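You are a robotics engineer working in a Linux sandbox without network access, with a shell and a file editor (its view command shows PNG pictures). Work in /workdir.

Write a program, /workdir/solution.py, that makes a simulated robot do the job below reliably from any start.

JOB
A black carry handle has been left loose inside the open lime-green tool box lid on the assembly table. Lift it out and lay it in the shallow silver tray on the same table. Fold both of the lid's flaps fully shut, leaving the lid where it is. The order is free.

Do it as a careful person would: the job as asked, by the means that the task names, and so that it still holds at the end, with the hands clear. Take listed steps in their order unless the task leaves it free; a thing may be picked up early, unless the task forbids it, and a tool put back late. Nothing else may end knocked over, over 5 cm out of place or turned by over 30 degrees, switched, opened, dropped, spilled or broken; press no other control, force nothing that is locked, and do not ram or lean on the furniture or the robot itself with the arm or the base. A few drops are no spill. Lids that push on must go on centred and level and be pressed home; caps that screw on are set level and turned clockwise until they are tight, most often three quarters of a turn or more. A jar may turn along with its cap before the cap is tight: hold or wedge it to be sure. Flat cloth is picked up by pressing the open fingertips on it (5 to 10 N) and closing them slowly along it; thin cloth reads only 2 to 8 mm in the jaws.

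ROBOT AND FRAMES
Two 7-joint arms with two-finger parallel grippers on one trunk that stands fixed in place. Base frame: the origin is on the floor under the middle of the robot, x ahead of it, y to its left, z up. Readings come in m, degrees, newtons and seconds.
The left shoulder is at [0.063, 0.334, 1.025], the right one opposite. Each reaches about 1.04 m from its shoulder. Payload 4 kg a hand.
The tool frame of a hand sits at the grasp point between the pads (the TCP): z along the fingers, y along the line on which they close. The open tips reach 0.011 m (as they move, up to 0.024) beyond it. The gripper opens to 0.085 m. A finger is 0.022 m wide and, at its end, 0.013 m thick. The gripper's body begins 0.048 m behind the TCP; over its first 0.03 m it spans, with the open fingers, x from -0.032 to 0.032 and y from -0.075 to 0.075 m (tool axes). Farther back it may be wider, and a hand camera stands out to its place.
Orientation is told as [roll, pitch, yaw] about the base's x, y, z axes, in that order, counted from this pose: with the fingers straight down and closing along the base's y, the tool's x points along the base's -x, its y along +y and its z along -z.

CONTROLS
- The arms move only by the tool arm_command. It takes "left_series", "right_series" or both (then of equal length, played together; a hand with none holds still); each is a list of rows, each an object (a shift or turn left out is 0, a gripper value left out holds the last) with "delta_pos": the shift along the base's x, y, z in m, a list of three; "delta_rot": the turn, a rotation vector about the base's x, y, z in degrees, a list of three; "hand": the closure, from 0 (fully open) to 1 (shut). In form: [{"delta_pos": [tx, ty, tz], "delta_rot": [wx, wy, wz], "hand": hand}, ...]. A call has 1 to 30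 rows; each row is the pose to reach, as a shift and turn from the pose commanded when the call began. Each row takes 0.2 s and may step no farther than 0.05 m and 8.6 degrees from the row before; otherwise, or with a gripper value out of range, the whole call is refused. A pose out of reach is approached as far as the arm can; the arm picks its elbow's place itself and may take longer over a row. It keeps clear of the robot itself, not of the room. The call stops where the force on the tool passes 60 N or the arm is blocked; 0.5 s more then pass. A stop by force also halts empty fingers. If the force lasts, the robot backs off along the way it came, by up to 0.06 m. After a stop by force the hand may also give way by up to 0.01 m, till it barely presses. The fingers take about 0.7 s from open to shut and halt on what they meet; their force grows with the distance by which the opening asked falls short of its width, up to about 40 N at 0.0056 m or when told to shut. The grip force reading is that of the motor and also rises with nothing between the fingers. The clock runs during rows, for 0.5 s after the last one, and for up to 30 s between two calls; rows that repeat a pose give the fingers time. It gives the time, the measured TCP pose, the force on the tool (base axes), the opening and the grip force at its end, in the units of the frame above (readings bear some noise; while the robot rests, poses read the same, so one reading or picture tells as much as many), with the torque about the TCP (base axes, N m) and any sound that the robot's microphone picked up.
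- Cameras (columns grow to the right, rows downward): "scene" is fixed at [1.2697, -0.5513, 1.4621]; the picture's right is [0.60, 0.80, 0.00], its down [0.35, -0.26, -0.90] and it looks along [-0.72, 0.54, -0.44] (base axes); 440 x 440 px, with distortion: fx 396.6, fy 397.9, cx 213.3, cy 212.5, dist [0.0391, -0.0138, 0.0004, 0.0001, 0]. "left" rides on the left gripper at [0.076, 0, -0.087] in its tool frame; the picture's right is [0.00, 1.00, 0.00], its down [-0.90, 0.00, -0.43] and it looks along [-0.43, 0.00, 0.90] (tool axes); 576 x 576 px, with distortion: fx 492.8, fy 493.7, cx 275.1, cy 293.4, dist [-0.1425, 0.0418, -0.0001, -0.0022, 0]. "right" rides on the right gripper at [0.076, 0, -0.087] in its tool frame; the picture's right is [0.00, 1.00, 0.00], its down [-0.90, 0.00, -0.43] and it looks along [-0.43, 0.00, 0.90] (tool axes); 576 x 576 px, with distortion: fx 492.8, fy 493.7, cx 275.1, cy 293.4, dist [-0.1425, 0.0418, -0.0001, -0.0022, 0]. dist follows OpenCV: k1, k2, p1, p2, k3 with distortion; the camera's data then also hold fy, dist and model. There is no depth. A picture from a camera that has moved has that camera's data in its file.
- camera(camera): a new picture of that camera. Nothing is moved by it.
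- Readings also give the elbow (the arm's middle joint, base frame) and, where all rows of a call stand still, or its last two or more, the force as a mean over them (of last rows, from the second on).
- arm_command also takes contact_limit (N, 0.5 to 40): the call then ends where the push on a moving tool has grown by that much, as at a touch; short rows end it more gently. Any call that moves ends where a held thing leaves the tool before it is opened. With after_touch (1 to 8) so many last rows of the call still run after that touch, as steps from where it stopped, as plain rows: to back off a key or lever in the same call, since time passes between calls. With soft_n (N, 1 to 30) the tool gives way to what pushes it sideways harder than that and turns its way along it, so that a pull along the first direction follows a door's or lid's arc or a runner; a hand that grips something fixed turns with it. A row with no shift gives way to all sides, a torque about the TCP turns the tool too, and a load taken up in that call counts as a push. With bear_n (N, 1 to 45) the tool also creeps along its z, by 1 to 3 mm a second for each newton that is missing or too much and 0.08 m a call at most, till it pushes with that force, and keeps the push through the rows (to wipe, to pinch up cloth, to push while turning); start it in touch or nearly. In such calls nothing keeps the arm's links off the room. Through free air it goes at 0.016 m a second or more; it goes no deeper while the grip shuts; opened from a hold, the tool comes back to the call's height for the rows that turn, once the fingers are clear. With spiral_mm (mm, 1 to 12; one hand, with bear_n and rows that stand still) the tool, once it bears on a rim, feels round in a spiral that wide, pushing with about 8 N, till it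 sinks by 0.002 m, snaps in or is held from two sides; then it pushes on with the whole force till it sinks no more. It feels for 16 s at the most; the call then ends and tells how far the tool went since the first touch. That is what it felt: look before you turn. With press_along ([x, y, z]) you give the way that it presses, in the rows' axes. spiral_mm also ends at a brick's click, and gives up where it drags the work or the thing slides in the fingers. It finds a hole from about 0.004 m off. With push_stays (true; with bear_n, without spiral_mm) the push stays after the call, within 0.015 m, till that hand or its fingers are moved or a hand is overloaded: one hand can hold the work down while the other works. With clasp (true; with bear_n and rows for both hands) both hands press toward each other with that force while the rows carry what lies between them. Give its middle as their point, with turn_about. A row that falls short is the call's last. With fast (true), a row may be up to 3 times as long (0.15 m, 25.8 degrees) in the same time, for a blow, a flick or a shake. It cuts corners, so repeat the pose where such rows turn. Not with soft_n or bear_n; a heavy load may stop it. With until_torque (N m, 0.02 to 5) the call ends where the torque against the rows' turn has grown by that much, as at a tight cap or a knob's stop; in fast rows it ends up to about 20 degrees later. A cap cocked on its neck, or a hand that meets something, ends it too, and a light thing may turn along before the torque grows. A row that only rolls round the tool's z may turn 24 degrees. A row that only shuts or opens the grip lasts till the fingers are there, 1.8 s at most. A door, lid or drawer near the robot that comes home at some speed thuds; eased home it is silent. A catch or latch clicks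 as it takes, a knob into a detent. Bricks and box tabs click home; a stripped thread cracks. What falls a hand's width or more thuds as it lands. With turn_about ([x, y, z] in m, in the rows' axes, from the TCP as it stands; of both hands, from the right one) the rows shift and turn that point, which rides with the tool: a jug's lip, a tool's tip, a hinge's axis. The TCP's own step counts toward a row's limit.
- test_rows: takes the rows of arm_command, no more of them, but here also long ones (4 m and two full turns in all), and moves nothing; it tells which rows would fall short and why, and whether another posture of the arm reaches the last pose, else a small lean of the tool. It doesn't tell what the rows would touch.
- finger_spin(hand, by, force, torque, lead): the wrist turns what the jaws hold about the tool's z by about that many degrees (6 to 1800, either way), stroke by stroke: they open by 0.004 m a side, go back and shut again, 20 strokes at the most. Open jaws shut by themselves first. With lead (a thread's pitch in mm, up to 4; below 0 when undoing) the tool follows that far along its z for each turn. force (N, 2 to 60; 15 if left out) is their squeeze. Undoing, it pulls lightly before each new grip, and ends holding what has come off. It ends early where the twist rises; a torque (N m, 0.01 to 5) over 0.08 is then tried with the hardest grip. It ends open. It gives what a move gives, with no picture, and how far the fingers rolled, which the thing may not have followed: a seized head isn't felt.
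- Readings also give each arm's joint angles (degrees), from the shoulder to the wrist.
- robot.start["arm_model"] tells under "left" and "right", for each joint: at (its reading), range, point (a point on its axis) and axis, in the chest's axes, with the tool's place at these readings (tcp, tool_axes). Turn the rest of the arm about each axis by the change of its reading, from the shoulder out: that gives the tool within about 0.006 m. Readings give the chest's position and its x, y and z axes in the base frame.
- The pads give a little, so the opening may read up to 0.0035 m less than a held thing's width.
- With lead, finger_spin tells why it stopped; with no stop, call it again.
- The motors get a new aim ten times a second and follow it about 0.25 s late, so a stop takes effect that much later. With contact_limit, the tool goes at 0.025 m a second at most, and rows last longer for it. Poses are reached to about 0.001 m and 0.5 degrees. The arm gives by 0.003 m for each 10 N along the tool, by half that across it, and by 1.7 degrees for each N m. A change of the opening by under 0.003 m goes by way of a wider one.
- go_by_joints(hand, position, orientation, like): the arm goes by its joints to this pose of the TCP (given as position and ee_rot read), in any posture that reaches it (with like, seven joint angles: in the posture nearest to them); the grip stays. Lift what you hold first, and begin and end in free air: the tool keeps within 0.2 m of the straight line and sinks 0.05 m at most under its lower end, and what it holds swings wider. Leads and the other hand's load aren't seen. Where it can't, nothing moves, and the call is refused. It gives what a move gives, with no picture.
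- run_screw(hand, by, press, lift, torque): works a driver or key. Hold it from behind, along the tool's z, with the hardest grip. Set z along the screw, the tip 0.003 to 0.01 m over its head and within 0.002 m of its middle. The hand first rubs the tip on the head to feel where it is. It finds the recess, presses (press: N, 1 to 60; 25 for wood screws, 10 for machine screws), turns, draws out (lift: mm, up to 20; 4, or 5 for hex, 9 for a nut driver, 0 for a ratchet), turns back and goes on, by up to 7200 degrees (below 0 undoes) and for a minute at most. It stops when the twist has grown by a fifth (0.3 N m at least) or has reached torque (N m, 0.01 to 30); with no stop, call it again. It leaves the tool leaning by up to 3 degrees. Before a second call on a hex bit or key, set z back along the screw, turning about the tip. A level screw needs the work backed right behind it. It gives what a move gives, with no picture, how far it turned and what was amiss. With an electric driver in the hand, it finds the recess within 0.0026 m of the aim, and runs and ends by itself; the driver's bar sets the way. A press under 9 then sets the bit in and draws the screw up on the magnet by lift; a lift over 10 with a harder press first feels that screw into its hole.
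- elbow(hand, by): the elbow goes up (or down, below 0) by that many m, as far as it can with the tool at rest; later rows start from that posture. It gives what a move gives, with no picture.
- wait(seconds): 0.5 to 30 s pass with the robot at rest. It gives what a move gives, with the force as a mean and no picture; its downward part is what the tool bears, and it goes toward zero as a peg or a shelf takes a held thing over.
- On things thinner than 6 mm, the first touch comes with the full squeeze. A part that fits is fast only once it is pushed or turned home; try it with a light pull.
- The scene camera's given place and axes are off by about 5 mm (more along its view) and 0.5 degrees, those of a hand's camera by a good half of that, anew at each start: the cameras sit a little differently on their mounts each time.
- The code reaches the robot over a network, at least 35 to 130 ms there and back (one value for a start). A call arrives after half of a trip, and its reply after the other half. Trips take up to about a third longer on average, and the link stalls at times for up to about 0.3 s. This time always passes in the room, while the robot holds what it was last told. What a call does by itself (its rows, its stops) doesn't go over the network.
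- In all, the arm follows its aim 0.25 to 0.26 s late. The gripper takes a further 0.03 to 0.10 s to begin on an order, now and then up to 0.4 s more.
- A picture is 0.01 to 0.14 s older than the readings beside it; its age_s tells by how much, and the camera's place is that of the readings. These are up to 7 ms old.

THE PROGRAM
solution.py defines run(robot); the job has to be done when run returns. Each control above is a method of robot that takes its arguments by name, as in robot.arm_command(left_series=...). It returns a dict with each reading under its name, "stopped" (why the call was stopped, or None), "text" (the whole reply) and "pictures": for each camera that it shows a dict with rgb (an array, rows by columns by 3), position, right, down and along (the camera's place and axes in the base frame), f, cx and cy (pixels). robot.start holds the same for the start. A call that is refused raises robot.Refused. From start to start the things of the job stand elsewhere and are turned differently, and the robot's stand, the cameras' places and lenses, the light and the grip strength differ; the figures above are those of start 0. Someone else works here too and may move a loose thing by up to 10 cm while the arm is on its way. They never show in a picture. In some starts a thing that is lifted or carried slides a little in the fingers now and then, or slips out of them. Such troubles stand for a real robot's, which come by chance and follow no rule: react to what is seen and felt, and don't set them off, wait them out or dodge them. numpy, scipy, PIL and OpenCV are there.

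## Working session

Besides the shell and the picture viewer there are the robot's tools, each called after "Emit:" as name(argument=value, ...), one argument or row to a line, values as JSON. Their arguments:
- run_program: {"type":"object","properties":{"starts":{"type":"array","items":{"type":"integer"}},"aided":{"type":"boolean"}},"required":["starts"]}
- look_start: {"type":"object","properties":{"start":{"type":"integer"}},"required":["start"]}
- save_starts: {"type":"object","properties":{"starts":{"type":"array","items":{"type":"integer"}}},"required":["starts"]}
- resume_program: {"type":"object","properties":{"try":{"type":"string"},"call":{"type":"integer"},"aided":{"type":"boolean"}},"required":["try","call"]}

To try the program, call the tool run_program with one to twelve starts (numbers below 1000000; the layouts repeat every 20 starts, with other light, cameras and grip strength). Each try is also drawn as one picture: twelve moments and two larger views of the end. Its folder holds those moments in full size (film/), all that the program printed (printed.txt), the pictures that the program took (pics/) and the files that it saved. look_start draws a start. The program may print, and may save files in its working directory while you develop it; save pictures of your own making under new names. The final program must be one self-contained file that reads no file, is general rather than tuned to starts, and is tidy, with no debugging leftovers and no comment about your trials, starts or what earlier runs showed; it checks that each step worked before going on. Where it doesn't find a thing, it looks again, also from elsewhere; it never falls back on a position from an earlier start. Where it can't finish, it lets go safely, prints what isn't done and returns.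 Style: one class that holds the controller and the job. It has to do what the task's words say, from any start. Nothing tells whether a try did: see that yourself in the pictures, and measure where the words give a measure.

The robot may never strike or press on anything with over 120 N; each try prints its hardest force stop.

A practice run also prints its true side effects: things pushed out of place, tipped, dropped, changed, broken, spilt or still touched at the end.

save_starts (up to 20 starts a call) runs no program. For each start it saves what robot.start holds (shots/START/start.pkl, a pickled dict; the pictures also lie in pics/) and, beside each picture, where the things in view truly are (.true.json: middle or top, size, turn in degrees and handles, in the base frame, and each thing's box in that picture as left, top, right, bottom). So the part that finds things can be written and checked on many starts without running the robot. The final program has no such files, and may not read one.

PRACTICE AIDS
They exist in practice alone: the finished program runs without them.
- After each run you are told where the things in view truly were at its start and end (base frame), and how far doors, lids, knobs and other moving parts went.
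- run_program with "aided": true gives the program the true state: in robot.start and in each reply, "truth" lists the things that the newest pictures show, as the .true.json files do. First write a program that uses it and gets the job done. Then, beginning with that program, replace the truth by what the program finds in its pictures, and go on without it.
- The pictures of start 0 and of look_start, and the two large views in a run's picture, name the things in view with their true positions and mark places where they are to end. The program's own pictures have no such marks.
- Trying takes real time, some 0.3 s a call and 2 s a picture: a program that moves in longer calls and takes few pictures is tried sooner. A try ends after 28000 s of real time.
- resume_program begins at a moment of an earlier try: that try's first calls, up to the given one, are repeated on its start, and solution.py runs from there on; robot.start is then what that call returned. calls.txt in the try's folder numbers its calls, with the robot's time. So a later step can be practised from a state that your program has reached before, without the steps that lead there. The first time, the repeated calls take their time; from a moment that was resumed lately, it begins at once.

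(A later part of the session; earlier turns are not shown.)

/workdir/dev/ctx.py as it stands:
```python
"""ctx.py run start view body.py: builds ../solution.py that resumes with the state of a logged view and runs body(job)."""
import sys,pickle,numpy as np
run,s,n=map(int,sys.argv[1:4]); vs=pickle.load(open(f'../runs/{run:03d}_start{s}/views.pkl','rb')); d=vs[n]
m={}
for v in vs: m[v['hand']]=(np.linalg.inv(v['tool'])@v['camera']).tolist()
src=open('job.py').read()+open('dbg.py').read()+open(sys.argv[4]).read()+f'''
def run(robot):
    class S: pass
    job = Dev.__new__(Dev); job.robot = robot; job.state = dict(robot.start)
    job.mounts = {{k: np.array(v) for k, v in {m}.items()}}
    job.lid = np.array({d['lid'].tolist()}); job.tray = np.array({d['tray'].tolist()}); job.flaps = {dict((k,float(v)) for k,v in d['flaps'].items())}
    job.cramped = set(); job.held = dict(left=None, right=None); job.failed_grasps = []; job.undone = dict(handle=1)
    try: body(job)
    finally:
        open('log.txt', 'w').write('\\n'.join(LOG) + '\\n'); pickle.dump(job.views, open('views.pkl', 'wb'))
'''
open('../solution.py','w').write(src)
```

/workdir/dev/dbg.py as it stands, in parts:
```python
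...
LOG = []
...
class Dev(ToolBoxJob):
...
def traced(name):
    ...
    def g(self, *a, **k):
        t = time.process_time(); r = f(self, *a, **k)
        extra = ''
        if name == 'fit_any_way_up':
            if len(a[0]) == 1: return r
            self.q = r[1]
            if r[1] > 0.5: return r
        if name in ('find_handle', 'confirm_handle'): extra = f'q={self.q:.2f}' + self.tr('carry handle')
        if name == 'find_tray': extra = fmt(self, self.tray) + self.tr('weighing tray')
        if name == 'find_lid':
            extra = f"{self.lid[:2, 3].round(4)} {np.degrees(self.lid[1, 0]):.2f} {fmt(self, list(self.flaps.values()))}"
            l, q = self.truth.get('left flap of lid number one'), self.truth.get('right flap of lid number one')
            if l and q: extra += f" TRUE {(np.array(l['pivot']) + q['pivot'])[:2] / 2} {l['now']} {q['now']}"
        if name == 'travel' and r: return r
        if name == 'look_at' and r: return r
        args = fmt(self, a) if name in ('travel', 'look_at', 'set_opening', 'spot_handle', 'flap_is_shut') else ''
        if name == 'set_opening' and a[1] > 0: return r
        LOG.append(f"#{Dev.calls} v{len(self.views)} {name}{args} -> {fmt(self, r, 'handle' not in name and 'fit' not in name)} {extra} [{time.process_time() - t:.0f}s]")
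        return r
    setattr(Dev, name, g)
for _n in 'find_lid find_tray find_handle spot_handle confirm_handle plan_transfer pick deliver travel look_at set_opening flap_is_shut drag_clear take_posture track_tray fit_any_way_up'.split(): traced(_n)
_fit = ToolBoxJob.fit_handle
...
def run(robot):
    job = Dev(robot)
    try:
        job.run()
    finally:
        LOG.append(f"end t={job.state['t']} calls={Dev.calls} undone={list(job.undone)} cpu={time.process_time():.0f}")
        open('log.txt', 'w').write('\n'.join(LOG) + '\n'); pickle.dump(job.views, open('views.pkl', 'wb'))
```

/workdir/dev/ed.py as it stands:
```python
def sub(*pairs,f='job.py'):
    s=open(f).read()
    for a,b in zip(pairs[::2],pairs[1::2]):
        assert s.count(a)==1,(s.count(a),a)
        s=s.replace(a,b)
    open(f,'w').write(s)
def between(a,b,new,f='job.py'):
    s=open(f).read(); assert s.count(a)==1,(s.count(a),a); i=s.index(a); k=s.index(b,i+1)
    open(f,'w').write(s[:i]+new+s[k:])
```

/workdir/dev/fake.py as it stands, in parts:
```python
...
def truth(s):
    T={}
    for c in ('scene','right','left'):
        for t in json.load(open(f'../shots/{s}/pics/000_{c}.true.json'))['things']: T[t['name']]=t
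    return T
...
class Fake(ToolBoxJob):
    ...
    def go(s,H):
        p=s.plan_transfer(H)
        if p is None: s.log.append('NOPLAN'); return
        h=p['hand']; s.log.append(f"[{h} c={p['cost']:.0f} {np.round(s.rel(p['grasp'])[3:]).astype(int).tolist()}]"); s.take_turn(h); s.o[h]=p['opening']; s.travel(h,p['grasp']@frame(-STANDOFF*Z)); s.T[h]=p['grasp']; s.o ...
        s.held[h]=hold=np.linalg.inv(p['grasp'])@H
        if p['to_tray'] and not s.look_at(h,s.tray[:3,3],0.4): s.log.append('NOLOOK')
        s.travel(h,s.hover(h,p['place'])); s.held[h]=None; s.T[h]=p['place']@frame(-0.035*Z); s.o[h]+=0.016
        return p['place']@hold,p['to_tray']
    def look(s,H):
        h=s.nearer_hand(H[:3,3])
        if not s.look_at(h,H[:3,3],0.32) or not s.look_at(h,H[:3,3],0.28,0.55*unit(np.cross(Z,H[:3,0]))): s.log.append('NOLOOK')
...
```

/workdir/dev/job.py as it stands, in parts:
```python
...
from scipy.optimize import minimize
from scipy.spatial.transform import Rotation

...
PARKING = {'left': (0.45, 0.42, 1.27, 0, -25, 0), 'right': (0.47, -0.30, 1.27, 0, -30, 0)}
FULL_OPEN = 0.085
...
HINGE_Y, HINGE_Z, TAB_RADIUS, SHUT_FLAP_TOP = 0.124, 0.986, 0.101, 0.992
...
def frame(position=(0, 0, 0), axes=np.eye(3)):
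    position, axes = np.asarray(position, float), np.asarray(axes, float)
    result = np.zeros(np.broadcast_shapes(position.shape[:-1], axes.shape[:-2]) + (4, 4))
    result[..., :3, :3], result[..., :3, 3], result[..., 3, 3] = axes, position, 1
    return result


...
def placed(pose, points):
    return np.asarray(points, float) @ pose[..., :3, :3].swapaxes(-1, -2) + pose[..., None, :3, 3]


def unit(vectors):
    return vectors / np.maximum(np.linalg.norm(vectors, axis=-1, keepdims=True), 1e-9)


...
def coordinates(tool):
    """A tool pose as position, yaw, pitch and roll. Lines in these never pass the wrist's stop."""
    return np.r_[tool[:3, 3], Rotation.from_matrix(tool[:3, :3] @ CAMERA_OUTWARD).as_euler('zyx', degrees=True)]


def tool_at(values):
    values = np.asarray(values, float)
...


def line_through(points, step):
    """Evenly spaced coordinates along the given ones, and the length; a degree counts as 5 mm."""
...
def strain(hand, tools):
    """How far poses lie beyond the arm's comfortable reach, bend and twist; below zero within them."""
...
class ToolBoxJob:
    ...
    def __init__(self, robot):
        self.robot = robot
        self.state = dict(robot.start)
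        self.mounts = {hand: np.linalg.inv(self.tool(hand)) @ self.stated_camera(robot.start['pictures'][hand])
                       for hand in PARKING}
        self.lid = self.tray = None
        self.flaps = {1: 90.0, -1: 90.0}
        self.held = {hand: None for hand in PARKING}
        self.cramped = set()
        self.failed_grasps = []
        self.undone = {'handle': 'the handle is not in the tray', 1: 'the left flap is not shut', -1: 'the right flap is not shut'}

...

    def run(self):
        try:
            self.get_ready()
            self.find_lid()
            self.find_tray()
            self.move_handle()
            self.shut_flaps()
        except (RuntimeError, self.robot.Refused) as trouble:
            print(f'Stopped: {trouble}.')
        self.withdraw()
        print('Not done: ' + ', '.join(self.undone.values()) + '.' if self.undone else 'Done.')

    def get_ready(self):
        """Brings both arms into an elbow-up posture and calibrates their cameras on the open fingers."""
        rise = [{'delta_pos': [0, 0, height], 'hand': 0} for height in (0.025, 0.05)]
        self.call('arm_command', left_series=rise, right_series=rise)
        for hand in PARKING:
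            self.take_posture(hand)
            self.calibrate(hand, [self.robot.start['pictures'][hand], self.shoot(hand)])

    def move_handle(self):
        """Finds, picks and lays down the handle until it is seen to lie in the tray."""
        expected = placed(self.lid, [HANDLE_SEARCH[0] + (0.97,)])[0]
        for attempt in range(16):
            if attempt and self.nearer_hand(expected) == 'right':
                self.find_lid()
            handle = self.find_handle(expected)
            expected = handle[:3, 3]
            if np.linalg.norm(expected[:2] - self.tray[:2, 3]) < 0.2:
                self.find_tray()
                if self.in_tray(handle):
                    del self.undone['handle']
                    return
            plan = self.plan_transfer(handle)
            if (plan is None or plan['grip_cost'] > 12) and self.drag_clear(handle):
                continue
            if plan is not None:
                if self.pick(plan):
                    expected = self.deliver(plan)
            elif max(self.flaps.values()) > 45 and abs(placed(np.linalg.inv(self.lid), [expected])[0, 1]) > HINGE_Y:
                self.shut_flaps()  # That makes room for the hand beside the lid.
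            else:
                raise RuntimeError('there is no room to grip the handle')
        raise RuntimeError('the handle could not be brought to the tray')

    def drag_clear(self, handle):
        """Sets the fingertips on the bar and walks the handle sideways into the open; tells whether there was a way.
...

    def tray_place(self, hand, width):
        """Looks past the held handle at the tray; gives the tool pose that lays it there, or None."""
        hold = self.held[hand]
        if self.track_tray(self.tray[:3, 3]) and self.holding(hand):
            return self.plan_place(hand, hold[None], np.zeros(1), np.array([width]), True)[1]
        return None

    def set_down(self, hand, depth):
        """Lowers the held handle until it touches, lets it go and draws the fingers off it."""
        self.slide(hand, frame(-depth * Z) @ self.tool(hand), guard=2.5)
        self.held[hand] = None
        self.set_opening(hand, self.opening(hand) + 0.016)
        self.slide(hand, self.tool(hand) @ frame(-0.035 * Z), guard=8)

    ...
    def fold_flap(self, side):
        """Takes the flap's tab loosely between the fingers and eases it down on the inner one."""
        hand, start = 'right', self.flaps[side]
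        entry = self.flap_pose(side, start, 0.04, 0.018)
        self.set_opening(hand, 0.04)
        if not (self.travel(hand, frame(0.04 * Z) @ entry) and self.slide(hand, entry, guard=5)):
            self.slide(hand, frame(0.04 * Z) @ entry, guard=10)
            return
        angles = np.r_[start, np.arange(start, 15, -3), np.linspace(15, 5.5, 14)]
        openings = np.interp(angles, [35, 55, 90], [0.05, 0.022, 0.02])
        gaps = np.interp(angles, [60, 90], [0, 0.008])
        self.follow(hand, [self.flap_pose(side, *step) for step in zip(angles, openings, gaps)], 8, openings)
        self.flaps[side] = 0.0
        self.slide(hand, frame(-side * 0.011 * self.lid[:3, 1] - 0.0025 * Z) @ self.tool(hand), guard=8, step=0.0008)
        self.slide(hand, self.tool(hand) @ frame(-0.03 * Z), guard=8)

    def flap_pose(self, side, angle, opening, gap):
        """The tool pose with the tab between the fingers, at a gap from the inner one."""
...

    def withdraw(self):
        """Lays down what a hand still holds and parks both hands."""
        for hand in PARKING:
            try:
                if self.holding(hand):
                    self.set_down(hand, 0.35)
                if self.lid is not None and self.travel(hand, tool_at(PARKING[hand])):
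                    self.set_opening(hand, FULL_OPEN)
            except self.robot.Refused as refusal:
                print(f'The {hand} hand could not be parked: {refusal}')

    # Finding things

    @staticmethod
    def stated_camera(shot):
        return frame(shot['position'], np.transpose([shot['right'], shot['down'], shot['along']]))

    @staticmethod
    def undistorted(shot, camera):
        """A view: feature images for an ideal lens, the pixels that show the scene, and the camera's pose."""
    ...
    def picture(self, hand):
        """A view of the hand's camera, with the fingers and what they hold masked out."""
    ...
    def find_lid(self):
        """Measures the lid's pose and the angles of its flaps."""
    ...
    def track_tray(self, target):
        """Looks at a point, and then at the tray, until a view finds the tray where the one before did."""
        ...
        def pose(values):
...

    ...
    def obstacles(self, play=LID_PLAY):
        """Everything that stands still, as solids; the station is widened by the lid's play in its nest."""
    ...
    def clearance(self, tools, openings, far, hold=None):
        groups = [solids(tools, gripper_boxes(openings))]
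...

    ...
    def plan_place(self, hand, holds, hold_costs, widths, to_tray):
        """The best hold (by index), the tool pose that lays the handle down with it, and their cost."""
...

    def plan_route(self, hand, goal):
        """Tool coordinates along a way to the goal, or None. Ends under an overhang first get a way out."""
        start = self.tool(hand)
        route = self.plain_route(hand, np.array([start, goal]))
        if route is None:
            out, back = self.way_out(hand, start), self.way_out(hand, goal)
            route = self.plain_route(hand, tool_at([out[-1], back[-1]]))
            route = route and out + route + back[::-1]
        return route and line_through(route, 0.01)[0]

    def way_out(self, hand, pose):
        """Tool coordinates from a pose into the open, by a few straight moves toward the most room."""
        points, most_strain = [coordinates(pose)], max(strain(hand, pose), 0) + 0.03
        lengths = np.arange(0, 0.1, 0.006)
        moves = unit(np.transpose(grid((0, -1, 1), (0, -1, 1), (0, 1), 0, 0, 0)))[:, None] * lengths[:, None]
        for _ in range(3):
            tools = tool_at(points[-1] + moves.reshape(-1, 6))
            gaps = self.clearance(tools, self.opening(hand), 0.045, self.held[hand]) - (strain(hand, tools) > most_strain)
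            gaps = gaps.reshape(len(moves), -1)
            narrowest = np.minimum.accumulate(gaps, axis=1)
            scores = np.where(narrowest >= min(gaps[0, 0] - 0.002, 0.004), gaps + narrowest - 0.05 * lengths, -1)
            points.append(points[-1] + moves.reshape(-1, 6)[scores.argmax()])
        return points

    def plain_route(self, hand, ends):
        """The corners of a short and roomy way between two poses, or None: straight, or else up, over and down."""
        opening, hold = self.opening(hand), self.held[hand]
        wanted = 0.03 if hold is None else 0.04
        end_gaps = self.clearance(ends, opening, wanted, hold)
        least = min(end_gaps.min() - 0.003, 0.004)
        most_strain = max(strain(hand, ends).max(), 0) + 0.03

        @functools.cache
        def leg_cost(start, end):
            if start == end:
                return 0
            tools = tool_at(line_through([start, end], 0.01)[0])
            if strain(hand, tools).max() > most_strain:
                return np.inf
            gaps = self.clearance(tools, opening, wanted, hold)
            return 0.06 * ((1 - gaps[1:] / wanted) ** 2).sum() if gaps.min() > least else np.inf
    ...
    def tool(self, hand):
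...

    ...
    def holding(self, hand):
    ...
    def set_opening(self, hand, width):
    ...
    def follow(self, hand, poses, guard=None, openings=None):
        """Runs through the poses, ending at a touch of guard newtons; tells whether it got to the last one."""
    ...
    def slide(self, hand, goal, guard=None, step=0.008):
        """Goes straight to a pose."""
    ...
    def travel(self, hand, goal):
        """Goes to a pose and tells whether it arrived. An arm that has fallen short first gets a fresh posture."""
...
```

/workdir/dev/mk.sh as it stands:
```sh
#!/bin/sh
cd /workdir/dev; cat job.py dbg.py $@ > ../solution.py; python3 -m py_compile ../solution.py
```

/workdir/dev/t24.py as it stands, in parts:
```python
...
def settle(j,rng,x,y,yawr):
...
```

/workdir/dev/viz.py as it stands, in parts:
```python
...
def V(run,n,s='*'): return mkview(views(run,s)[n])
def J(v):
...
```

```bash
cd /workdir/dev; cat > t32.py <<'EOF'
from viz import *
v=V(33,33,13); j=J(v); L=j.lid
H=L@frame((-0.1186,0.418,0.8635),Rotation.from_euler('xyz',(89.8,0,47.5),degrees=True).as_matrix())
T=L@tool_at((-0.133,0.372,0.887,-133,-12,30)); G=L@tool_at((-0.24,0.879,1.221,0,-15,21))
j.tool=lambda h:T; j.opening=lambda h:0.019; j.held['left']=np.linalg.inv(T)@H
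out=j.way_out('left',T); back=j.way_out('left',G)
for p in out+back: t=tool_at(p); print(np.round(coordinates(np.linalg.inv(L)@t),3),j.clearance(t[None],0.019,0.05,j.held['left']).round(4),strain('left',t).round(2))
for z in (0,.04,.08,.12,.16,.2,.25,.3):
    t=frame(z*Z)@tool_at(out[-1]); print(z,j.clearance(t[None],0.019,0.05,j.held['left']).round(4),strain('left',t).round(2))
import time
ts=tool_at(line_through([coordinates(T),coordinates(G)],0.01)[0]); t=time.time(); j.clearance(ts,0.019,0.04,j.held['left']); print(len(ts),time.time()-t)
t=time.time(); j.clearance(ts[:10],0.019,0.01,j.held['left']); print(time.time()-t)
t=time.time(); j.obstacles(); print(time.time()-t)
EOF
python3 t32.py; grep -h "heard.*0, -12, " ../runs/033*/log.txt
```

```text
[  -0.133    0.372    0.887 -133.     -12.      30.   ] [-0.0001] -0.21
[  -0.161    0.344    0.915 -133.     -12.      30.   ] [0.0154] -0.21
[  -0.161    0.344    0.915 -133.     -12.      30.   ] [0.0154] -0.21
[  -0.161    0.344    0.915 -133.     -12.      30.   ] [0.0154] -0.21
[ -0.24    0.879   1.221   0.    -15.     21.   ] [0.05] -0.6
[ -0.24    0.879   1.221   0.    -15.     21.   ] [0.05] -0.6
[ -0.24    0.879   1.221   0.    -15.     21.   ] [0.05] -0.6
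[ -0.24    0.879   1.221   0.    -15.     21.   ] [0.05] -0.6
0 [0.0154] -0.21
0.04 [-0.0228] -0.21
0.08 [-0.0339] -0.1
0.12 [-0.0298] 0.04
0.16 [-0.003] 0.2
0.2 [-0.003] 0.38
0.25 [-0.003] 0.63
0.3 [0.0427] 0.9
74 0.02829718589782715
0.009462118148803711
0.0007982254028320312
   #99 t=233.2 right stop=None ['heard: thud'] T[-0.006, -0.029, 1.012, 0, -12, -33] F=[-0.2, 0.0, 0.4]
   #121 t=343.6 right stop=None ['heard: thud'] T[-0.006, 0.029, 1.013, 0, -12, 33] F=[-0.7, 0.3, 0.5]
   #163 t=461.6 right stop=None ['heard: thud'] T[-0.004, 0.029, 1.013, 0, -12, 33] F=[-0.3, 0.6, -0.1]
   #179 t=499.8 right stop=None ['heard: thud'] T[-0.005, -0.029, 1.013, 0, -12, -33] F=[-0.4, -0.1, 0.0]
   #80 t=190.3 right stop=None ['heard: thud'] T[-0.005, 0.029, 1.014, 0, -12, 33] F=[-0.2, -0.4, -0.4]
   #125 t=346.3 right stop=None ['heard: thud'] T[-0.004, 0.029, 1.012, 0, -12, 33] F=[-0.8, -0.3, -0.3]
   #141 t=384.4 right stop=None ['heard: thud'] T[-0.004, -0.03, 1.013, 0, -12, -33] F=[0.9, -0.1, -0.3]
```

```bash
cd /workdir/dev; cat > b1.py <<'EOF'
def body(j):
    j.find_lid()
    for side,name in ((1,'left'),(-1,'right')):
        j.find_lid()
        hand='right'; start=j.flaps[side]
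        def tr(tag):
            j.picture(hand); t=j.truth.get(name+' flap of lid number one')
            print(tag, t and t['now'], end='; ')
        entry = j.flap_pose(side, start, 0.04, 0.018)
        j.set_opening(hand, 0.04); j.travel(hand, frame(0.04 * Z) @ entry); j.slide(hand, entry, guard=5)
        for angles in (np.r_[start, np.arange(start, 15, -3)],np.linspace(15,10,7),np.linspace(9.3,5.5,7)):
            openings = np.interp(angles, [35, 55, 90], [0.05, 0.022, 0.02]); gaps = np.interp(angles, [60, 90], [0, 0.008])
            j.follow(hand, [j.flap_pose(side, *step) for step in zip(angles, openings, gaps)], 8, openings); tr(round(angles[-1],1))
        T=j.tool(hand); j.flaps[side]=0.
        for k in range(1,10):
            j.slide(hand, frame(k/11*(-side * 0.011 * j.lid[:3, 1]-0.0025*Z)) @ T, guard=8, step=0.001); tr('r%d%s'%(k,'T'*('thud' in ''.join(LOG[-1:])))); LOG.append('')
        j.slide(hand, j.tool(hand) @ frame(-0.03 * Z), guard=8); print()
EOF
cd ..; ./lg 033 3 | tail -12; grep -n camera runs/033_start3/calls.txt | tail -12 | tr '\n' ' '
```

```text
#82 v21 deliver -> [0.524,-0.049,0.87] 
#87 v23 find_handle -> P[-0.1431,0.255,0.871,-179.9,0,-3.1] q=0.74 TRUE [-0.1433,0.2541,0.871] yaw 87.0 tilt 180
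#87 v23 plan_transfer -> {hand=left grasp=T[-0.219,0.262,0.896,-3,19,-11] o=0.054 w=0.030 grip_cost=8.869 place=T[0.092,0.794,0.901,140,-25,2] to_tray=True cost=16.409} 
   #102 t=284.7 left stop=F T[0.095,0.796,0.898,141,-24,2] F=[-0.9,-0.1,1.0]
#104 v26 deliver -> [0.772,0.513,0.874] 
#111 v28 find_handle -> P[0.0372,0.8501,0.8751,179.9,0,139.9] q=0.74 TRUE [0.0373,0.8499,0.875] yaw -130.0 tilt 180
#113 v29 find_tray P[0.0452,0.8567,0.854,0.0,0.0,141.9] TRUE [0.0453,0.8569,0.858] yaw 142.0 tilt 0
#119 v31 find_lid [ 0.7518 -0.3302] 0.12 (91.014,87.953) TRUE [ 0.752 -0.33 ] 91.0 88.0
   #125 t=346.3 right stop=None ['heard: thud'] T[-0.004,0.029,1.012,0,-12,33] F=[-0.8,-0.3,-0.3]
#135 v33 find_lid [ 0.7519 -0.3274] 0.04 (0.001,88.455) TRUE [ 0.752 -0.329] -0.0 87.9
   #141 t=384.4 right stop=None ['heard: thud'] T[-0.004,-0.03,1.013,0,-12,-33] F=[0.9,-0.1,-0.3]
end t=402.0 calls=149 undone=[] cpu=112
85:85 226.3 s camera 87:87 233.0 s camera 90:90 249.3 s camera 93:93 253.1 s camera 98:98 268.6 s camera 109:109 302.8 s camera 111:111 309.1 s camera 113:113 314.3 s camera 117:117 323.5 s camera 119:119 325.8 s camera 133:133 361.9 s camera 135:135 364.3 s camera 
```

```bash
cd /workdir/dev; python3 ctx.py 33 3 28 b1.py
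```

```text
(no output)
```

Emit:
resume_program(
  try="033_start3",
  call=113,
  aided=true,
)

```text
start 3: the program ran to its end; ended at 393 s after 71 calls; force stops 0; side effects: none; picture: runs/034_start3/film.png
truly, at the start (base frame, m): carry handle middle [0.69, -0.255, 0.97], turned -90.0 degrees; left flap of lid number one middle [0.753, -0.205, 1.03], turned to 91.0 degrees (shut 0.0, open 98.0); right flap of lid number one middle [0.753, -0.453, 1.03], turned to 88.0 degrees (shut 0.0, open 98.0); left closing rod middle [0.598, -0.168, 0.981], turned to -0.0 degrees (shut 0.0, open 80.0); right press ram middle [0.728, 0.164, 0.948], slid to 0.0 (shut 0.0, open 0.05)
truly, at the end (base frame, m): carry handle middle [0.608, 0.013, 0.864], turned 114.0 degrees; weighing tray top [0.801, 0.535, 0.854], turned 145.0 degrees; left flap of lid number one middle [0.753, -0.25, 0.986], turned to -0.0 degrees (shut 0.0, open 98.0); right flap of lid number one middle [0.753, -0.409, 0.986], turned to -0.0 degrees (shut 0.0, open 98.0); tool box lid number one middle [0.752, -0.329, 0.967], turned -90.0 degrees; right closing rod middle [0.598, -0.493, 0.981], turned to -0.0 degrees (shut 0.0, open 80.0); left closing rod middle [0.598, -0.168, 0.981], turned to -0.0 degrees (shut 0.0, open 80.0)
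truly, parts that move: left flap of lid number one turns from 0 (shut) to 98 (open) degrees: 91 at the start, -0 to 91 on the way, -0 at the end; right flap of lid number one turns from 0 (shut) to 98 (open) degrees: 88 at the start, -0 to 88 on the way, -0 at the end; left closing rod turns from 0 (shut) to 80 (open) degrees: -0 at the start, -0 to -0 on the way, -0 at the end; right press ram slides from 0 (shut) to 50 (open) mm: 0 at the start, 0 to 0 on the way, 0 at the end; right closing rod turns from 0 (shut) to 80 (open) degrees: -0 at the start, -0 to -0 on the way, -0 at the end; left press ram slides from 0 (shut) to 50 (open) mm: 0 at the start, 0 to 0 on the way, 0 at the end
15.8 15.3; 10.0 10.0; 5.5 4.1; r1 3.0; r2 2.9; r3 1.3; r4T -0.0; r5 0.5; r6 -0.0; r7 -0.0; r8 -0.0; r9 -0.0; 
16.1 15.1; 10.0 7.4; 5.5 2.8; r1 2.1; r2 1.0; r3 0.4; r4 -0.0; r5 -0.0; r6 -0.0; r7 -0.0; r8 -0.0; r9 -0.0;
```

```bash
cd /workdir/dev; cat > e.py <<'EOF'
from ed import *
sub("- 0.0025 * Z) @ self.tool(hand), guard=8, step=0.0008)","- 0.001 * Z) @ self.tool(hand), guard=8, step=0.0004)")
between("    def plan_route(self, hand, goal):","    def plain_route(self, hand, ends):",'''    def plan_route(self, hand, goal):
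        """Tool coordinates along a way to the goal, or None."""
        ends = np.array([self.tool(hand), goal])
        route = self.plain_route(hand, ends) or self.winding_route(hand, ends)
        return route and line_through(route, 0.01)[0]

    def winding_route(self, hand, ends):
        """The corners of a way between two poses, or None: a random tree grows from either end until they meet."""
        opening, hold, roots = self.opening(hand), self.held[hand], np.array([coordinates(pose) for pose in ends])
        end_gaps, most_strain = self.clearance(ends, opening, 0.02, hold), max(strain(hand, ends).max(), 0) + 0.03
        scale, random = np.repeat([1, 250], 3), np.random.default_rng(0)
        low, high = roots.min(axis=0) - (0.15, 0.15, 0, 40, 30, 30), roots.max(axis=0) + (0.1, 0.15, 0.2, 40, 30, 30)

        def advance(start, end):
            """How far the straight move is free; the gap has to widen with the distance from the ends."""
            points = line_through([start, end], 0.005)[0]
            tools = tool_at(points)
            wanted = (end_gaps - 0.002 + 0.1 * np.linalg.norm((points[:, None] - roots) / scale, axis=-1)).min(axis=1)
            free = (self.clearance(tools, opening, 0.02, hold) > np.minimum(wanted, 0.015)) & (strain(hand, tools) < most_strain)
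            return points[max(np.cumprod(free).sum() - 1, 0)], free.all()

        def nearest(tree, point):
            return tree[np.argmin(np.linalg.norm(([path[-1] for path in tree] - point) / scale, axis=1))]

        trees = [[[root]] for root in roots]
        for count in range(3000):
            own, other = trees[count % 2], trees[1 - count % 2]
            if count % 8 < 2:
                target = random.uniform(low, high)
                path = nearest(own, target)
            else:
                path = own[random.integers(len(own))]
                target = np.clip(path[-1] + 0.05 * scale * random.normal(size=6) * random.integers(2, size=6), low, high)
            point, _ = advance(path[-1], target)
            if np.linalg.norm((point - path[-1]) / scale) > 0.008:
                own.append(path + [point])
                link = nearest(other, point)
                if advance(point, link[-1])[1]:
                    rest = (own[-1] + link[::-1])[::1 - 2 * (count % 2)]
                    route = [rest.pop(0)]
                    while rest:
                        skip = next((k for k in range(len(rest) - 1, 0, -1) if advance(route[-1], rest[k])[1]), 0)
                        route, rest = route + [rest[skip]], rest[skip + 1:]
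                    return route
        return None

''')
between("    def tray_place(self, hand, width):","    def set_down(",'''    def tray_place(self, hand, width):
        """Looks past the held handle at the tray; gives the tool pose that lays it there, or None."""
        for shift in (0, -0.06, 0.06):
            if not self.holding(hand) or self.track_tray(self.tray[:3, 3] + shift * X):
                break
        return self.plan_place(hand, self.held[hand][None], np.zeros(1), np.array([width]), True)[1] if self.holding(hand) else None

''')
EOF
python3 e.py; cat > t33.py <<'EOF'
from viz import *
import time
v=V(33,33,13); j=J(v); L=j.lid
H=L@frame((-0.1186,0.418,0.8635),Rotation.from_euler('xyz',(89.8,0,47.5),degrees=True).as_matrix())
T=L@tool_at((-0.133,0.372,0.887,-133,-12,30)); G=L@tool_at((-0.24,0.879,1.221,0,-15,21))
j.tool=lambda h:T; j.opening=lambda h:0.019; j.held['left']=np.linalg.inv(T)@H
for e in ([T,G],[G,T]):
  t=time.time(); r=j.winding_route('left',np.array(e)); print(time.time()-t)
  for p in r or []: t=tool_at(p); print(np.round(coordinates(np.linalg.inv(L)@t),3),j.clearance(t[None],0.019,0.05,j.held['left']).round(4),strain('left',t).round(2))
EOF
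python3 t33.py; cat t23.py t24.py t28.py; nproc
```

```text
86.65641760826111
88.79471778869629
from fake import *
from multiprocessing import Pool
def pose(j,rng,box,yawr):
    while 1:
        x,y=rng.uniform(*box[:2]),rng.uniform(*box[2:]); roll=float(rng.choice([0,90,180,270])); yaw=rng.uniform(-yawr,yawr)
        z=j.floor_under(placed(j.lid,[(x,y,1.1)])[0])
        H=resting(j.lid@frame((x,y,z+0.0002),turn(Z,yaw)),roll)
        if least_gap(solids(H[None],HANDLE_BOXES),j.obstacles(0),0.01)[0]>-0.0001 and all(abs(j.floor_under(p+0.003*Z)-z)<0.002 for p in placed(H,[(-.07,0,0),(.07,0,0)])): return H,(x,y,z,roll,yaw)
def one(a):
    k,box,yawr=a; rng=np.random.default_rng(k); j=Fake(int(rng.integers(20))); H,d=pose(j,rng,box,yawr); j.confirm_handle=lambda h,H:H
    t=time.time(); p=j.plan_transfer(H); t=time.time()-t
    r='%.3f %.3f %.3f roll %d yaw %d: '%d
    if p is None or p['cost']>28: r+='drag=%s '%j.drag_clear(H)
    return r+('NOPLAN' if p is None else f"{p['hand']} c={p['cost']:.0f} {np.round(j.rel(p['grasp'])[3:]).astype(int).tolist()}")+' %.0fs'%t
if __name__=='__main__':
    box=eval(sys.argv[2])
    with Pool() as p: R=p.map(one,[(k,box,float(sys.argv[3])) for k in range(int(sys.argv[1]))])
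    print('\n'.join(sorted(R,key=lambda r:(int(r.split()[4]),float(r.split()[1])))))
from fake import *
from multiprocessing import Pool
def settle(j,rng,x,y,yawr):
    ob=j.obstacles(0); gap=lambda H: least_gap(solids(H,HANDLE_BOXES),ob,0.005)
    H=j.lid@frame((x,y,1.2),turn(Z,rng.uniform(-yawr,yawr))@turn(Y,rng.normal()*10)@turn(X,rng.uniform(0,360)))
    Hs=frame(np.outer(np.arange(0,0.4,0.002),-Z))@H; H=Hs[np.argmax(gap(Hs)<0)-1]; com=np.array([0,0,0.006,1])
    for it in range(int(rng.uniform(120,300))):
        k=rng.choice([1,0.3]); d=rng.normal(size=(60,3))*0.002*k; w=rng.normal(size=(60,3))*(5,1.5,1.0)*k
        C=frame(d)@H@frame(axes=turn(w)); drop=(H@com)[2]-(C@com)[:,2]
        sc=np.where(gap(C)>0,drop-0.2*np.linalg.norm(((C-H)@com)[:,:2],axis=1),-1)
        if sc.max()>0: H=C[sc.argmax()]
    return H
def one(a):
    k,box,yawr=a; rng=np.random.default_rng(k); j=Fake(int(rng.integers(20))); H=settle(j,rng,rng.uniform(*box[:2]),rng.uniform(*box[2:]),yawr); j.confirm_handle=lambda h,H:H
    t=time.time(); p=j.plan_transfer(H); t=time.time()-t; w=np.linalg.inv(j.lid)@H
    r='%.3f %.3f %.3f '%tuple(w[:3,3])+str(Rotation.from_matrix(w[:3,:3]).as_euler('xyz',degrees=True).round().astype(int).tolist())+' k%d: '%k
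    if p is None or p['cost']>28: r+='drag=%s '%j.drag_clear(H)
    return r+('NOPLAN' if p is None else f"{p['hand']} c={p['cost']:.0f} {np.round(j.rel(p['grasp'])[3:]).astype(int).tolist()}")+' %.0fs'%t
if __name__=='__main__':
    box=eval(sys.argv[2])
    with Pool() as p: R=p.map(one,[(k,box,float(sys.argv[3])) for k in range(int(sys.argv[1]))])
    print('\n'.join(sorted(R,key=lambda r:float(r.split()[1]))))
from fake import *
from multiprocessing import Pool
def one(k):
    rng=np.random.default_rng(k); j=Fake(k%20)
    if k>=20:
      while 1:
        j.tray=None; T=frame((rng.uniform(0.36,0.82),rng.uniform(0.32,0.60),TRAY_FLOOR),turn(Z,rng.uniform(0,180))); y=T[1,3]-j.lid[1,3]
        if (y>0.82 or y<0.64 or T[0,3]>0.76 or T[0,3]<0.4) and least_gap(solids(T[None],[(-.115,.115,-.06,.06,0,.012)]),j.obstacles(0),0.003)[0]>0.002: break
      j.tray=T
    w=np.linalg.inv(j.lid)@j.tray
    if not j.look_at('left',j.tray[:3,3],0.4): j.log.append('NOLOOK')
    H=resting(j.lid@frame((-0.16,0.31,TABLE_TOP)),0.); j.look(H); j.log=[l for l in j.log if 'NO' in l]
    r=j.go(H)
    if r: j.look(r[0])
    return 'k%d L%.2f (%.2f %.2f %d) %s '%(k,j.lid[0,3],w[0,3],w[1,3],heading(w),r and r[1])+' '.join(l[:60] for l in j.log if l[0] in 'N[')
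if __name__=='__main__':
    with Pool() as p:
        for r in p.imap(one,eval(sys.argv[1])): print(r,flush=True)
2
```

```bash
cd /workdir/dev; cat > e.py <<'EOF'
from ed import *
between("    def plan_route(self, hand, goal):","    def plain_route(self, hand, ends):",'''    def plan_route(self, hand, goal):
        """Tool coordinates along a way to the goal, or None. Failing a plain one, it leads past the parking place."""
        ends, parking = [self.tool(hand), goal], tool_at(PARKING[hand])
        route = self.plain_route(hand, np.array(ends))
        if route is None:
            out, back = (self.plain_route(hand, np.array([end, parking])) or self.way_out(hand, end) for end in ends)
            route = out and back and out + back[::-1]
        return route and line_through(route, 0.01)[0]

    def way_out(self, hand, pose):
        """The corners of a way from a hemmed-in pose to the parking place, or None, found by a tree of random moves."""
        opening, hold, root = self.opening(hand), self.held[hand], coordinates(pose)
        first_gap, most_strain = self.clearance(pose[None], opening, 0.01, hold)[0], max(strain(hand, pose), 0) + 0.03
        scale, random = np.repeat([1, 250], 3), np.random.default_rng(0)

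        def free(points):
            """Whether tool coordinates have room, the more the farther they are from the start."""
            wanted = np.minimum(first_gap - 0.002 + 0.15 * np.linalg.norm((points - root) / scale, axis=1), 0.008)
            tools = tool_at(points)
            return (self.clearance(tools, opening, 0.01, hold) > wanted) & (strain(hand, tools) < most_strain)

        def in_sight(start, end):
            return free(line_through([start, end], 0.005)[0]).all()

        paths = [[root]]
        for _ in range(120):
            tips = np.array([path[-1] for path in paths])
            crowding = np.exp(-cdist(tips / scale, tips / scale, 'sqeuclidean') / 0.04 ** 2).sum(axis=1)
            odds = np.exp(40 * (tips[:, 2] - root[2])) / crowding ** 2
            parents = random.choice(len(paths), 24, p=odds / odds.sum())
            moves = scale * unit(random.normal(size=(24, 1, 6)) ** 3) * np.arange(0, 0.07, 0.005)[:, None]
            points = tips[parents, None] + moves
            steps = free(points.reshape(-1, 6)).reshape(24, -1).cumprod(axis=1).sum(axis=1) - 1
            paths += [paths[parent] + [line[step]] for parent, line, step in zip(parents, points, steps) if step > 1]
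            rest = max(paths[-24:], key=lambda path: path[-1][2]) + [PARKING[hand]]
            if in_sight(*rest[-2:]):
                route = [rest.pop(0)]
                while rest:
                    skip = next((k for k in range(len(rest) - 1, 0, -1) if in_sight(route[-1], rest[k])), 0)
                    route, rest = route + [rest[skip]], rest[skip + 1:]
                return route
        return None

''')
sub("from scipy.spatial.transform","from scipy.spatial.distance import cdist\nfrom scipy.spatial.transform")
EOF
python3 e.py; cat > t33.py <<'EOF'
from viz import *
import time
v=V(33,33,13); j=J(v); L=j.lid
H=L@frame((-0.1186,0.418,0.8635),Rotation.from_euler('xyz',(89.8,0,47.5),degrees=True).as_matrix())
T=L@tool_at((-0.133,0.372,0.887,-133,-12,30)); G=L@tool_at((-0.24,0.879,1.221,0,-15,21))
j.tool=lambda h:T; j.opening=lambda h:0.019; j.held['left']=np.linalg.inv(T)@H
rg=np.random.default_rng
for k in range(4):
  np.random.default_rng=lambda s: rg(k)
  t=time.time(); r=j.way_out('left',T); print(time.time()-t)
  for p in r or []: t=tool_at(p); print(np.round(coordinates(np.linalg.inv(L)@t),3),j.clearance(t[None],0.019,0.05,j.held['left']).round(4),strain('left',t).round(2))
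  if r: g=j.clearance(tool_at(line_through(r,0.01)[0]),0.019,0.05,j.held['left']); print((g*1000).astype(int))
EOF
python3 t33.py
```

```text
2.307454824447632
[  -0.133    0.372    0.887 -133.     -12.      30.   ] [-0.0001] -0.21
[  -0.161    0.234    1.044 -106.826  -26.606  -21.508] [0.0161] -0.49
[  -0.257    0.217    1.214 -100.733  -37.679  -21.626] [0.05] -0.31
[ -0.302   0.751   1.27   -0.129 -25.     -0.054] [0.05] -0.5
[ 0  1  2  3  4  5  7  8  9 10 11 12 14 15 16 17 18 19 19 18 16 15 14 18
 21 20 18 17 15 13 12 14 17 21 26 23 20 18 16 13 10  9 11 12 12 13 14 20
 29 37 37 40 46 50 50 50 50 50 50 50 50 50 50 50 50 50 50 50 50 50 50 50
 50 50 50 50 50 50 50 50 50 50 50 50 50 50 50 50 50 50 50 50 50 50 50 50
 50 50 50 50 50 50 50 50 50 50 50 50 50 50 50 50 50 50 50 50 50 50 50 50
 50 50 50 50 50 50 50 50 50 50 50 50 50 50 50]
1.9106199741363525
[  -0.133    0.372    0.887 -133.     -12.      30.   ] [-0.0001] -0.21
[  -0.163    0.345    0.931 -134.809  -13.976   18.459] [0.0084] -0.25
[  -0.154    0.314    0.985 -136.463   -7.983    0.145] [0.0235] -0.28
[  -0.221    0.273    1.18  -136.295  -16.325  -16.131] [0.05] -0.32
[ -0.302   0.751   1.27   -0.129 -25.     -0.054] [0.05] -0.5
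[ 0  2  4  5  6  7  7  8  8  9  9 11 13 15 16 16 17 18 19 20 22 22 24 27
 30 33 36 31 26 22 17 18 21 24 27 30 33 36 44 50 50 50 50 50 50 50 50 50
 48 44 41 41 42 42 43 43 44 44 45 45 46 46 47 47 48 49 49 50 50 50 50 50
 50 50 50 50 50 50 50 50 50 50 50 50 50 50 50 50 50 50 50 50 50 50 50 50
 50 50 50 50 50 50 50 50 50 50 50 50 50 50 50 50 50 50 50 50 50 50 50 50
 50 50 50 50]
3.023425340652466
[  -0.133    0.372    0.887 -133.     -12.      30.   ] [-0.0001] -0.21
[-8.20000e-02  3.41000e-01  9.32000e-01 -1.43019e+02 -1.23430e+01
  1.93460e+01] [0.0091] 0.02
[  -0.237    0.254    1.028 -139.356  -10.953   -2.136] [0.0126] -0.23
[  -0.305    0.25     1.167 -138.116  -12.514   -7.798] [0.05] -0.27
[ -0.302   0.751   1.27   -0.129 -25.     -0.054] [0.05] -0.5
[ 0  1  3  5  7  9 10 11 13 14 12 12 16 14 13 12 12 15 19 23 20 13  9 16
 22 28 34 30 26 21 16 12 12 16 24 29 38 37 35 33 31 30 31 31 36 42 48 46
 41 35 33 34 35 36 37 37 38 39 40 40 41 42 43 43 44 45 46 46 47 48 48 49
 50 50 50 50 50 50 50 50 50 50 50 50 50 50 50 50 50 50 50 50 50 50 50 50
 50 50 50 50 50 50 50 50 50 50 50 50 50 50 50 50 50 50 50 50 50 50 50 50
 50 50 50 50 50 50 50]
1.4882473945617676
[  -0.133    0.372    0.887 -133.     -12.      30.   ] [-0.0001] -0.21
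[-1.41000e-01  2.76000e-01  1.02700e+00 -1.48961e+02 -8.74800e+00
 -7.75800e+00] [0.05] -0.04
[  -0.229    0.275    1.111 -149.776  -13.456   10.421] [0.0386] 0.03
[ -0.302   0.751   1.27   -0.129 -25.     -0.054] [0.05] -0.5
[ 0  1  3  5  7  8  9 10 11 12 13 15 17 17 17 17 17 18 23 29 34 40 39 39
 44 50 50 50 50 50 50 50 43 41 40 38 37 35 34 36 37 37 30 23 17 13 15 16
 17 19 20 21 22 24 25 26 27 28 29 30 31 32 33 35 36 35 36 37 37 38 39 41
 43 46 48 50 50 50 50 50 50 50 50 50 50 50 50 50 50 50 50 50 50 50 50 50
 50 50 50 50 50 50 50 50 50 50 50 50 50 50 50 50 50 50 50 50 50 50 50 50
 50 50 50 50 50 50 50 50]
```

```bash
cd /workdir/dev; cat > t34.py <<'EOF'
from t24 import *
import t23
def one(k):
    rng=np.random.default_rng(k); j=Fake(int(rng.integers(20))); box=eval(sys.argv[2])
    H=settle(j,rng,rng.uniform(*box[:2]),rng.uniform(*box[2:]),60) if k%2 else t23.pose(j,rng,box,90)[0]
    j.confirm_handle=lambda h,H:H; w=np.linalg.inv(j.lid)@H; t=time.time()
    wo=j.way_out
    def way_out(h,p): r=wo(h,p); j.log.append('WO' if r else 'NOWO'); return r
    j.way_out=way_out
    r='k%d L%.2f '%(k,j.lid[0,3])+'%.3f %.3f %.3f '%tuple(w[:3,3])+str(Rotation.from_matrix(w[:3,:3]).as_euler('xyz',degrees=True).round().astype(int).tolist())
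    done=False
    for _ in range(3):
        j.look(H); q=j.go(H)
        if not q: j.log.append('NOdrag' if not j.drag_clear(H) else '[drag]'); break
        H,done=q
        if done: break
    return ('ok   ' if done and not any(l[:2]=='NO' for l in j.log) else 'FAIL ')+r+' '+' '.join(l[:50] for l in j.log if l[0] in 'NW[')+' %.0fs'%(time.time()-t)
if __name__=='__main__':
    with Pool() as p:
        for r in p.imap(one,eval(sys.argv[1])): print(r,flush=True)
EOF
OMP_NUM_THREADS=1 timeout 570 python3 t34.py "range(80)" "(-0.30,-0.05,0.2,0.75)" > t34.out; grep -c ^ok t34.out; grep "FAIL\|WO" t34.out
```

```text
80
ok   k6 L0.75 -0.057 0.352 0.864 [90, 0, 71] [left c=5 [-104, -20, 13]] WO 10s
ok   k14 L0.75 -0.173 0.326 0.871 [180, 0, 27] [left c=16 [-62, 11, -6]] WO 13s
ok   k18 L0.70 -0.121 0.354 0.864 [90, 0, -75] [left c=9 [-75, 0, 0]] WO 9s
ok   k19 L0.75 -0.074 0.357 0.864 [-90, 0, -55] [left c=13 [-53, -16, 12]] WO 9s
ok   k24 L0.70 -0.159 0.513 0.871 [180, 0, -74] [left c=8 [105, -5, -17]] WO 17s
ok   k37 L0.75 -0.139 0.239 0.886 [163, 8, 24] [left c=13 [26, -14, -6]] WO 11s
ok   k49 L0.70 -0.161 0.401 1.044 [91, 0, 14] [left c=12 [-53, -8, -30]] WO 12s
ok   k50 L0.69 -0.199 0.346 0.871 [0, 0, 88] [left c=2 [-93, 4, 8]] WO 10s
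ok   k62 L0.75 -0.093 0.330 0.871 [180, 0, 59] [left c=7 [-31, -5, -8]] WO 14s
ok   k65 L0.75 -0.150 0.350 0.871 [180, 0, -24] [left c=11 [-25, -23, 7]] WO 11s
ok   k70 L0.70 -0.119 0.377 0.864 [90, 0, 84] [left c=3 [-96, -2, 18]] WO 9s
ok   k72 L0.65 -0.121 0.371 0.864 [90, 0, -81] [left c=4 [-83, 10, 17]] WO 11s
ok   k73 L0.70 -0.246 0.320 0.864 [90, 0, 30] [left c=9 [30, 15, 10]] WO 12s
ok   k74 L0.75 -0.058 0.628 0.871 [0, 0, 3] [left c=11 [3, 0, -4]] WO 6s
```

```bash
cd /workdir/dev; OMP_NUM_THREADS=1 timeout 575 python3 t34.py "range(100,190)" "(-0.38,0.12,0.5,0.98)" > t34.out; grep -c ^ok t34.out; grep "FAIL" t34.out
```

```text
88
FAIL k141 L0.70 0.121 0.497 1.051 [180, 0, -34] [left c=14 [45, -17, -36]] NOWO NOROUTE(left [-0.139, 0.78, 1.217, -0.015, -15.409 15s
FAIL k179 L0.65 0.109 1.001 1.043 [90, 0, -57] NOPLAN NOdrag 3s
```

```bash
cd /workdir/dev; cat > e.py <<'EOF'
from ed import *
between("    def run(self):","    def get_ready(self):",'''    def run(self):
        self.attempt(self.get_ready, self.find_lid, self.find_tray, self.move_handle)
        if self.lid_is_empty:
            self.attempt(self.shut_flaps)
        self.attempt(self.withdraw)
        print('Not done: ' + ', '.join(self.undone.values()) + '.' if self.undone else 'Done.')

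    def attempt(self, *steps):
        """Takes the steps in turn, up to the first one that fails."""
        try:
            for step in steps:
                step()
        except (RuntimeError, self.robot.Refused) as trouble:
            print(f'Stopped: {trouble}.')

''')
sub("""            expected = handle[:3, 3]
""","""            expected = handle[:3, 3]
            self.lid_is_empty = abs(placed(np.linalg.inv(self.lid), [expected])[0, 1]) > HINGE_Y
""",
"and abs(placed(np.linalg.inv(self.lid), [expected])[0, 1]) > HINGE_Y:\n","and self.lid_is_empty:\n",
"""        self.flaps = {1: 90.0, -1: 90.0}
""","""        self.flaps = {1: 90.0, -1: 90.0}
        self.lid_is_empty = False
""")
between("    def withdraw(self):","    # Finding things",'''    def withdraw(self):
        """Lays down what a hand still holds and parks both hands."""
        for hand in PARKING:
            if self.holding(hand):
                self.set_down(hand, 0.35)
            if self.lid is not None and self.travel(hand, tool_at(PARKING[hand])):
                self.set_opening(hand, FULL_OPEN)

''')
sub("drag_clear take_posture track_tray","drag_clear take_posture way_out track_tray","if name == 'travel' and r: return r","if name == 'way_out': LOG.append(f'way_out {r and len(r)}'); return r\n        if name == 'take_posture' and Dev.calls < 6: return r\n        if name == 'travel' and r: return r",f='dbg.py')
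EOF
python3 e.py; ./mk.sh
```

```text
(no output)
```

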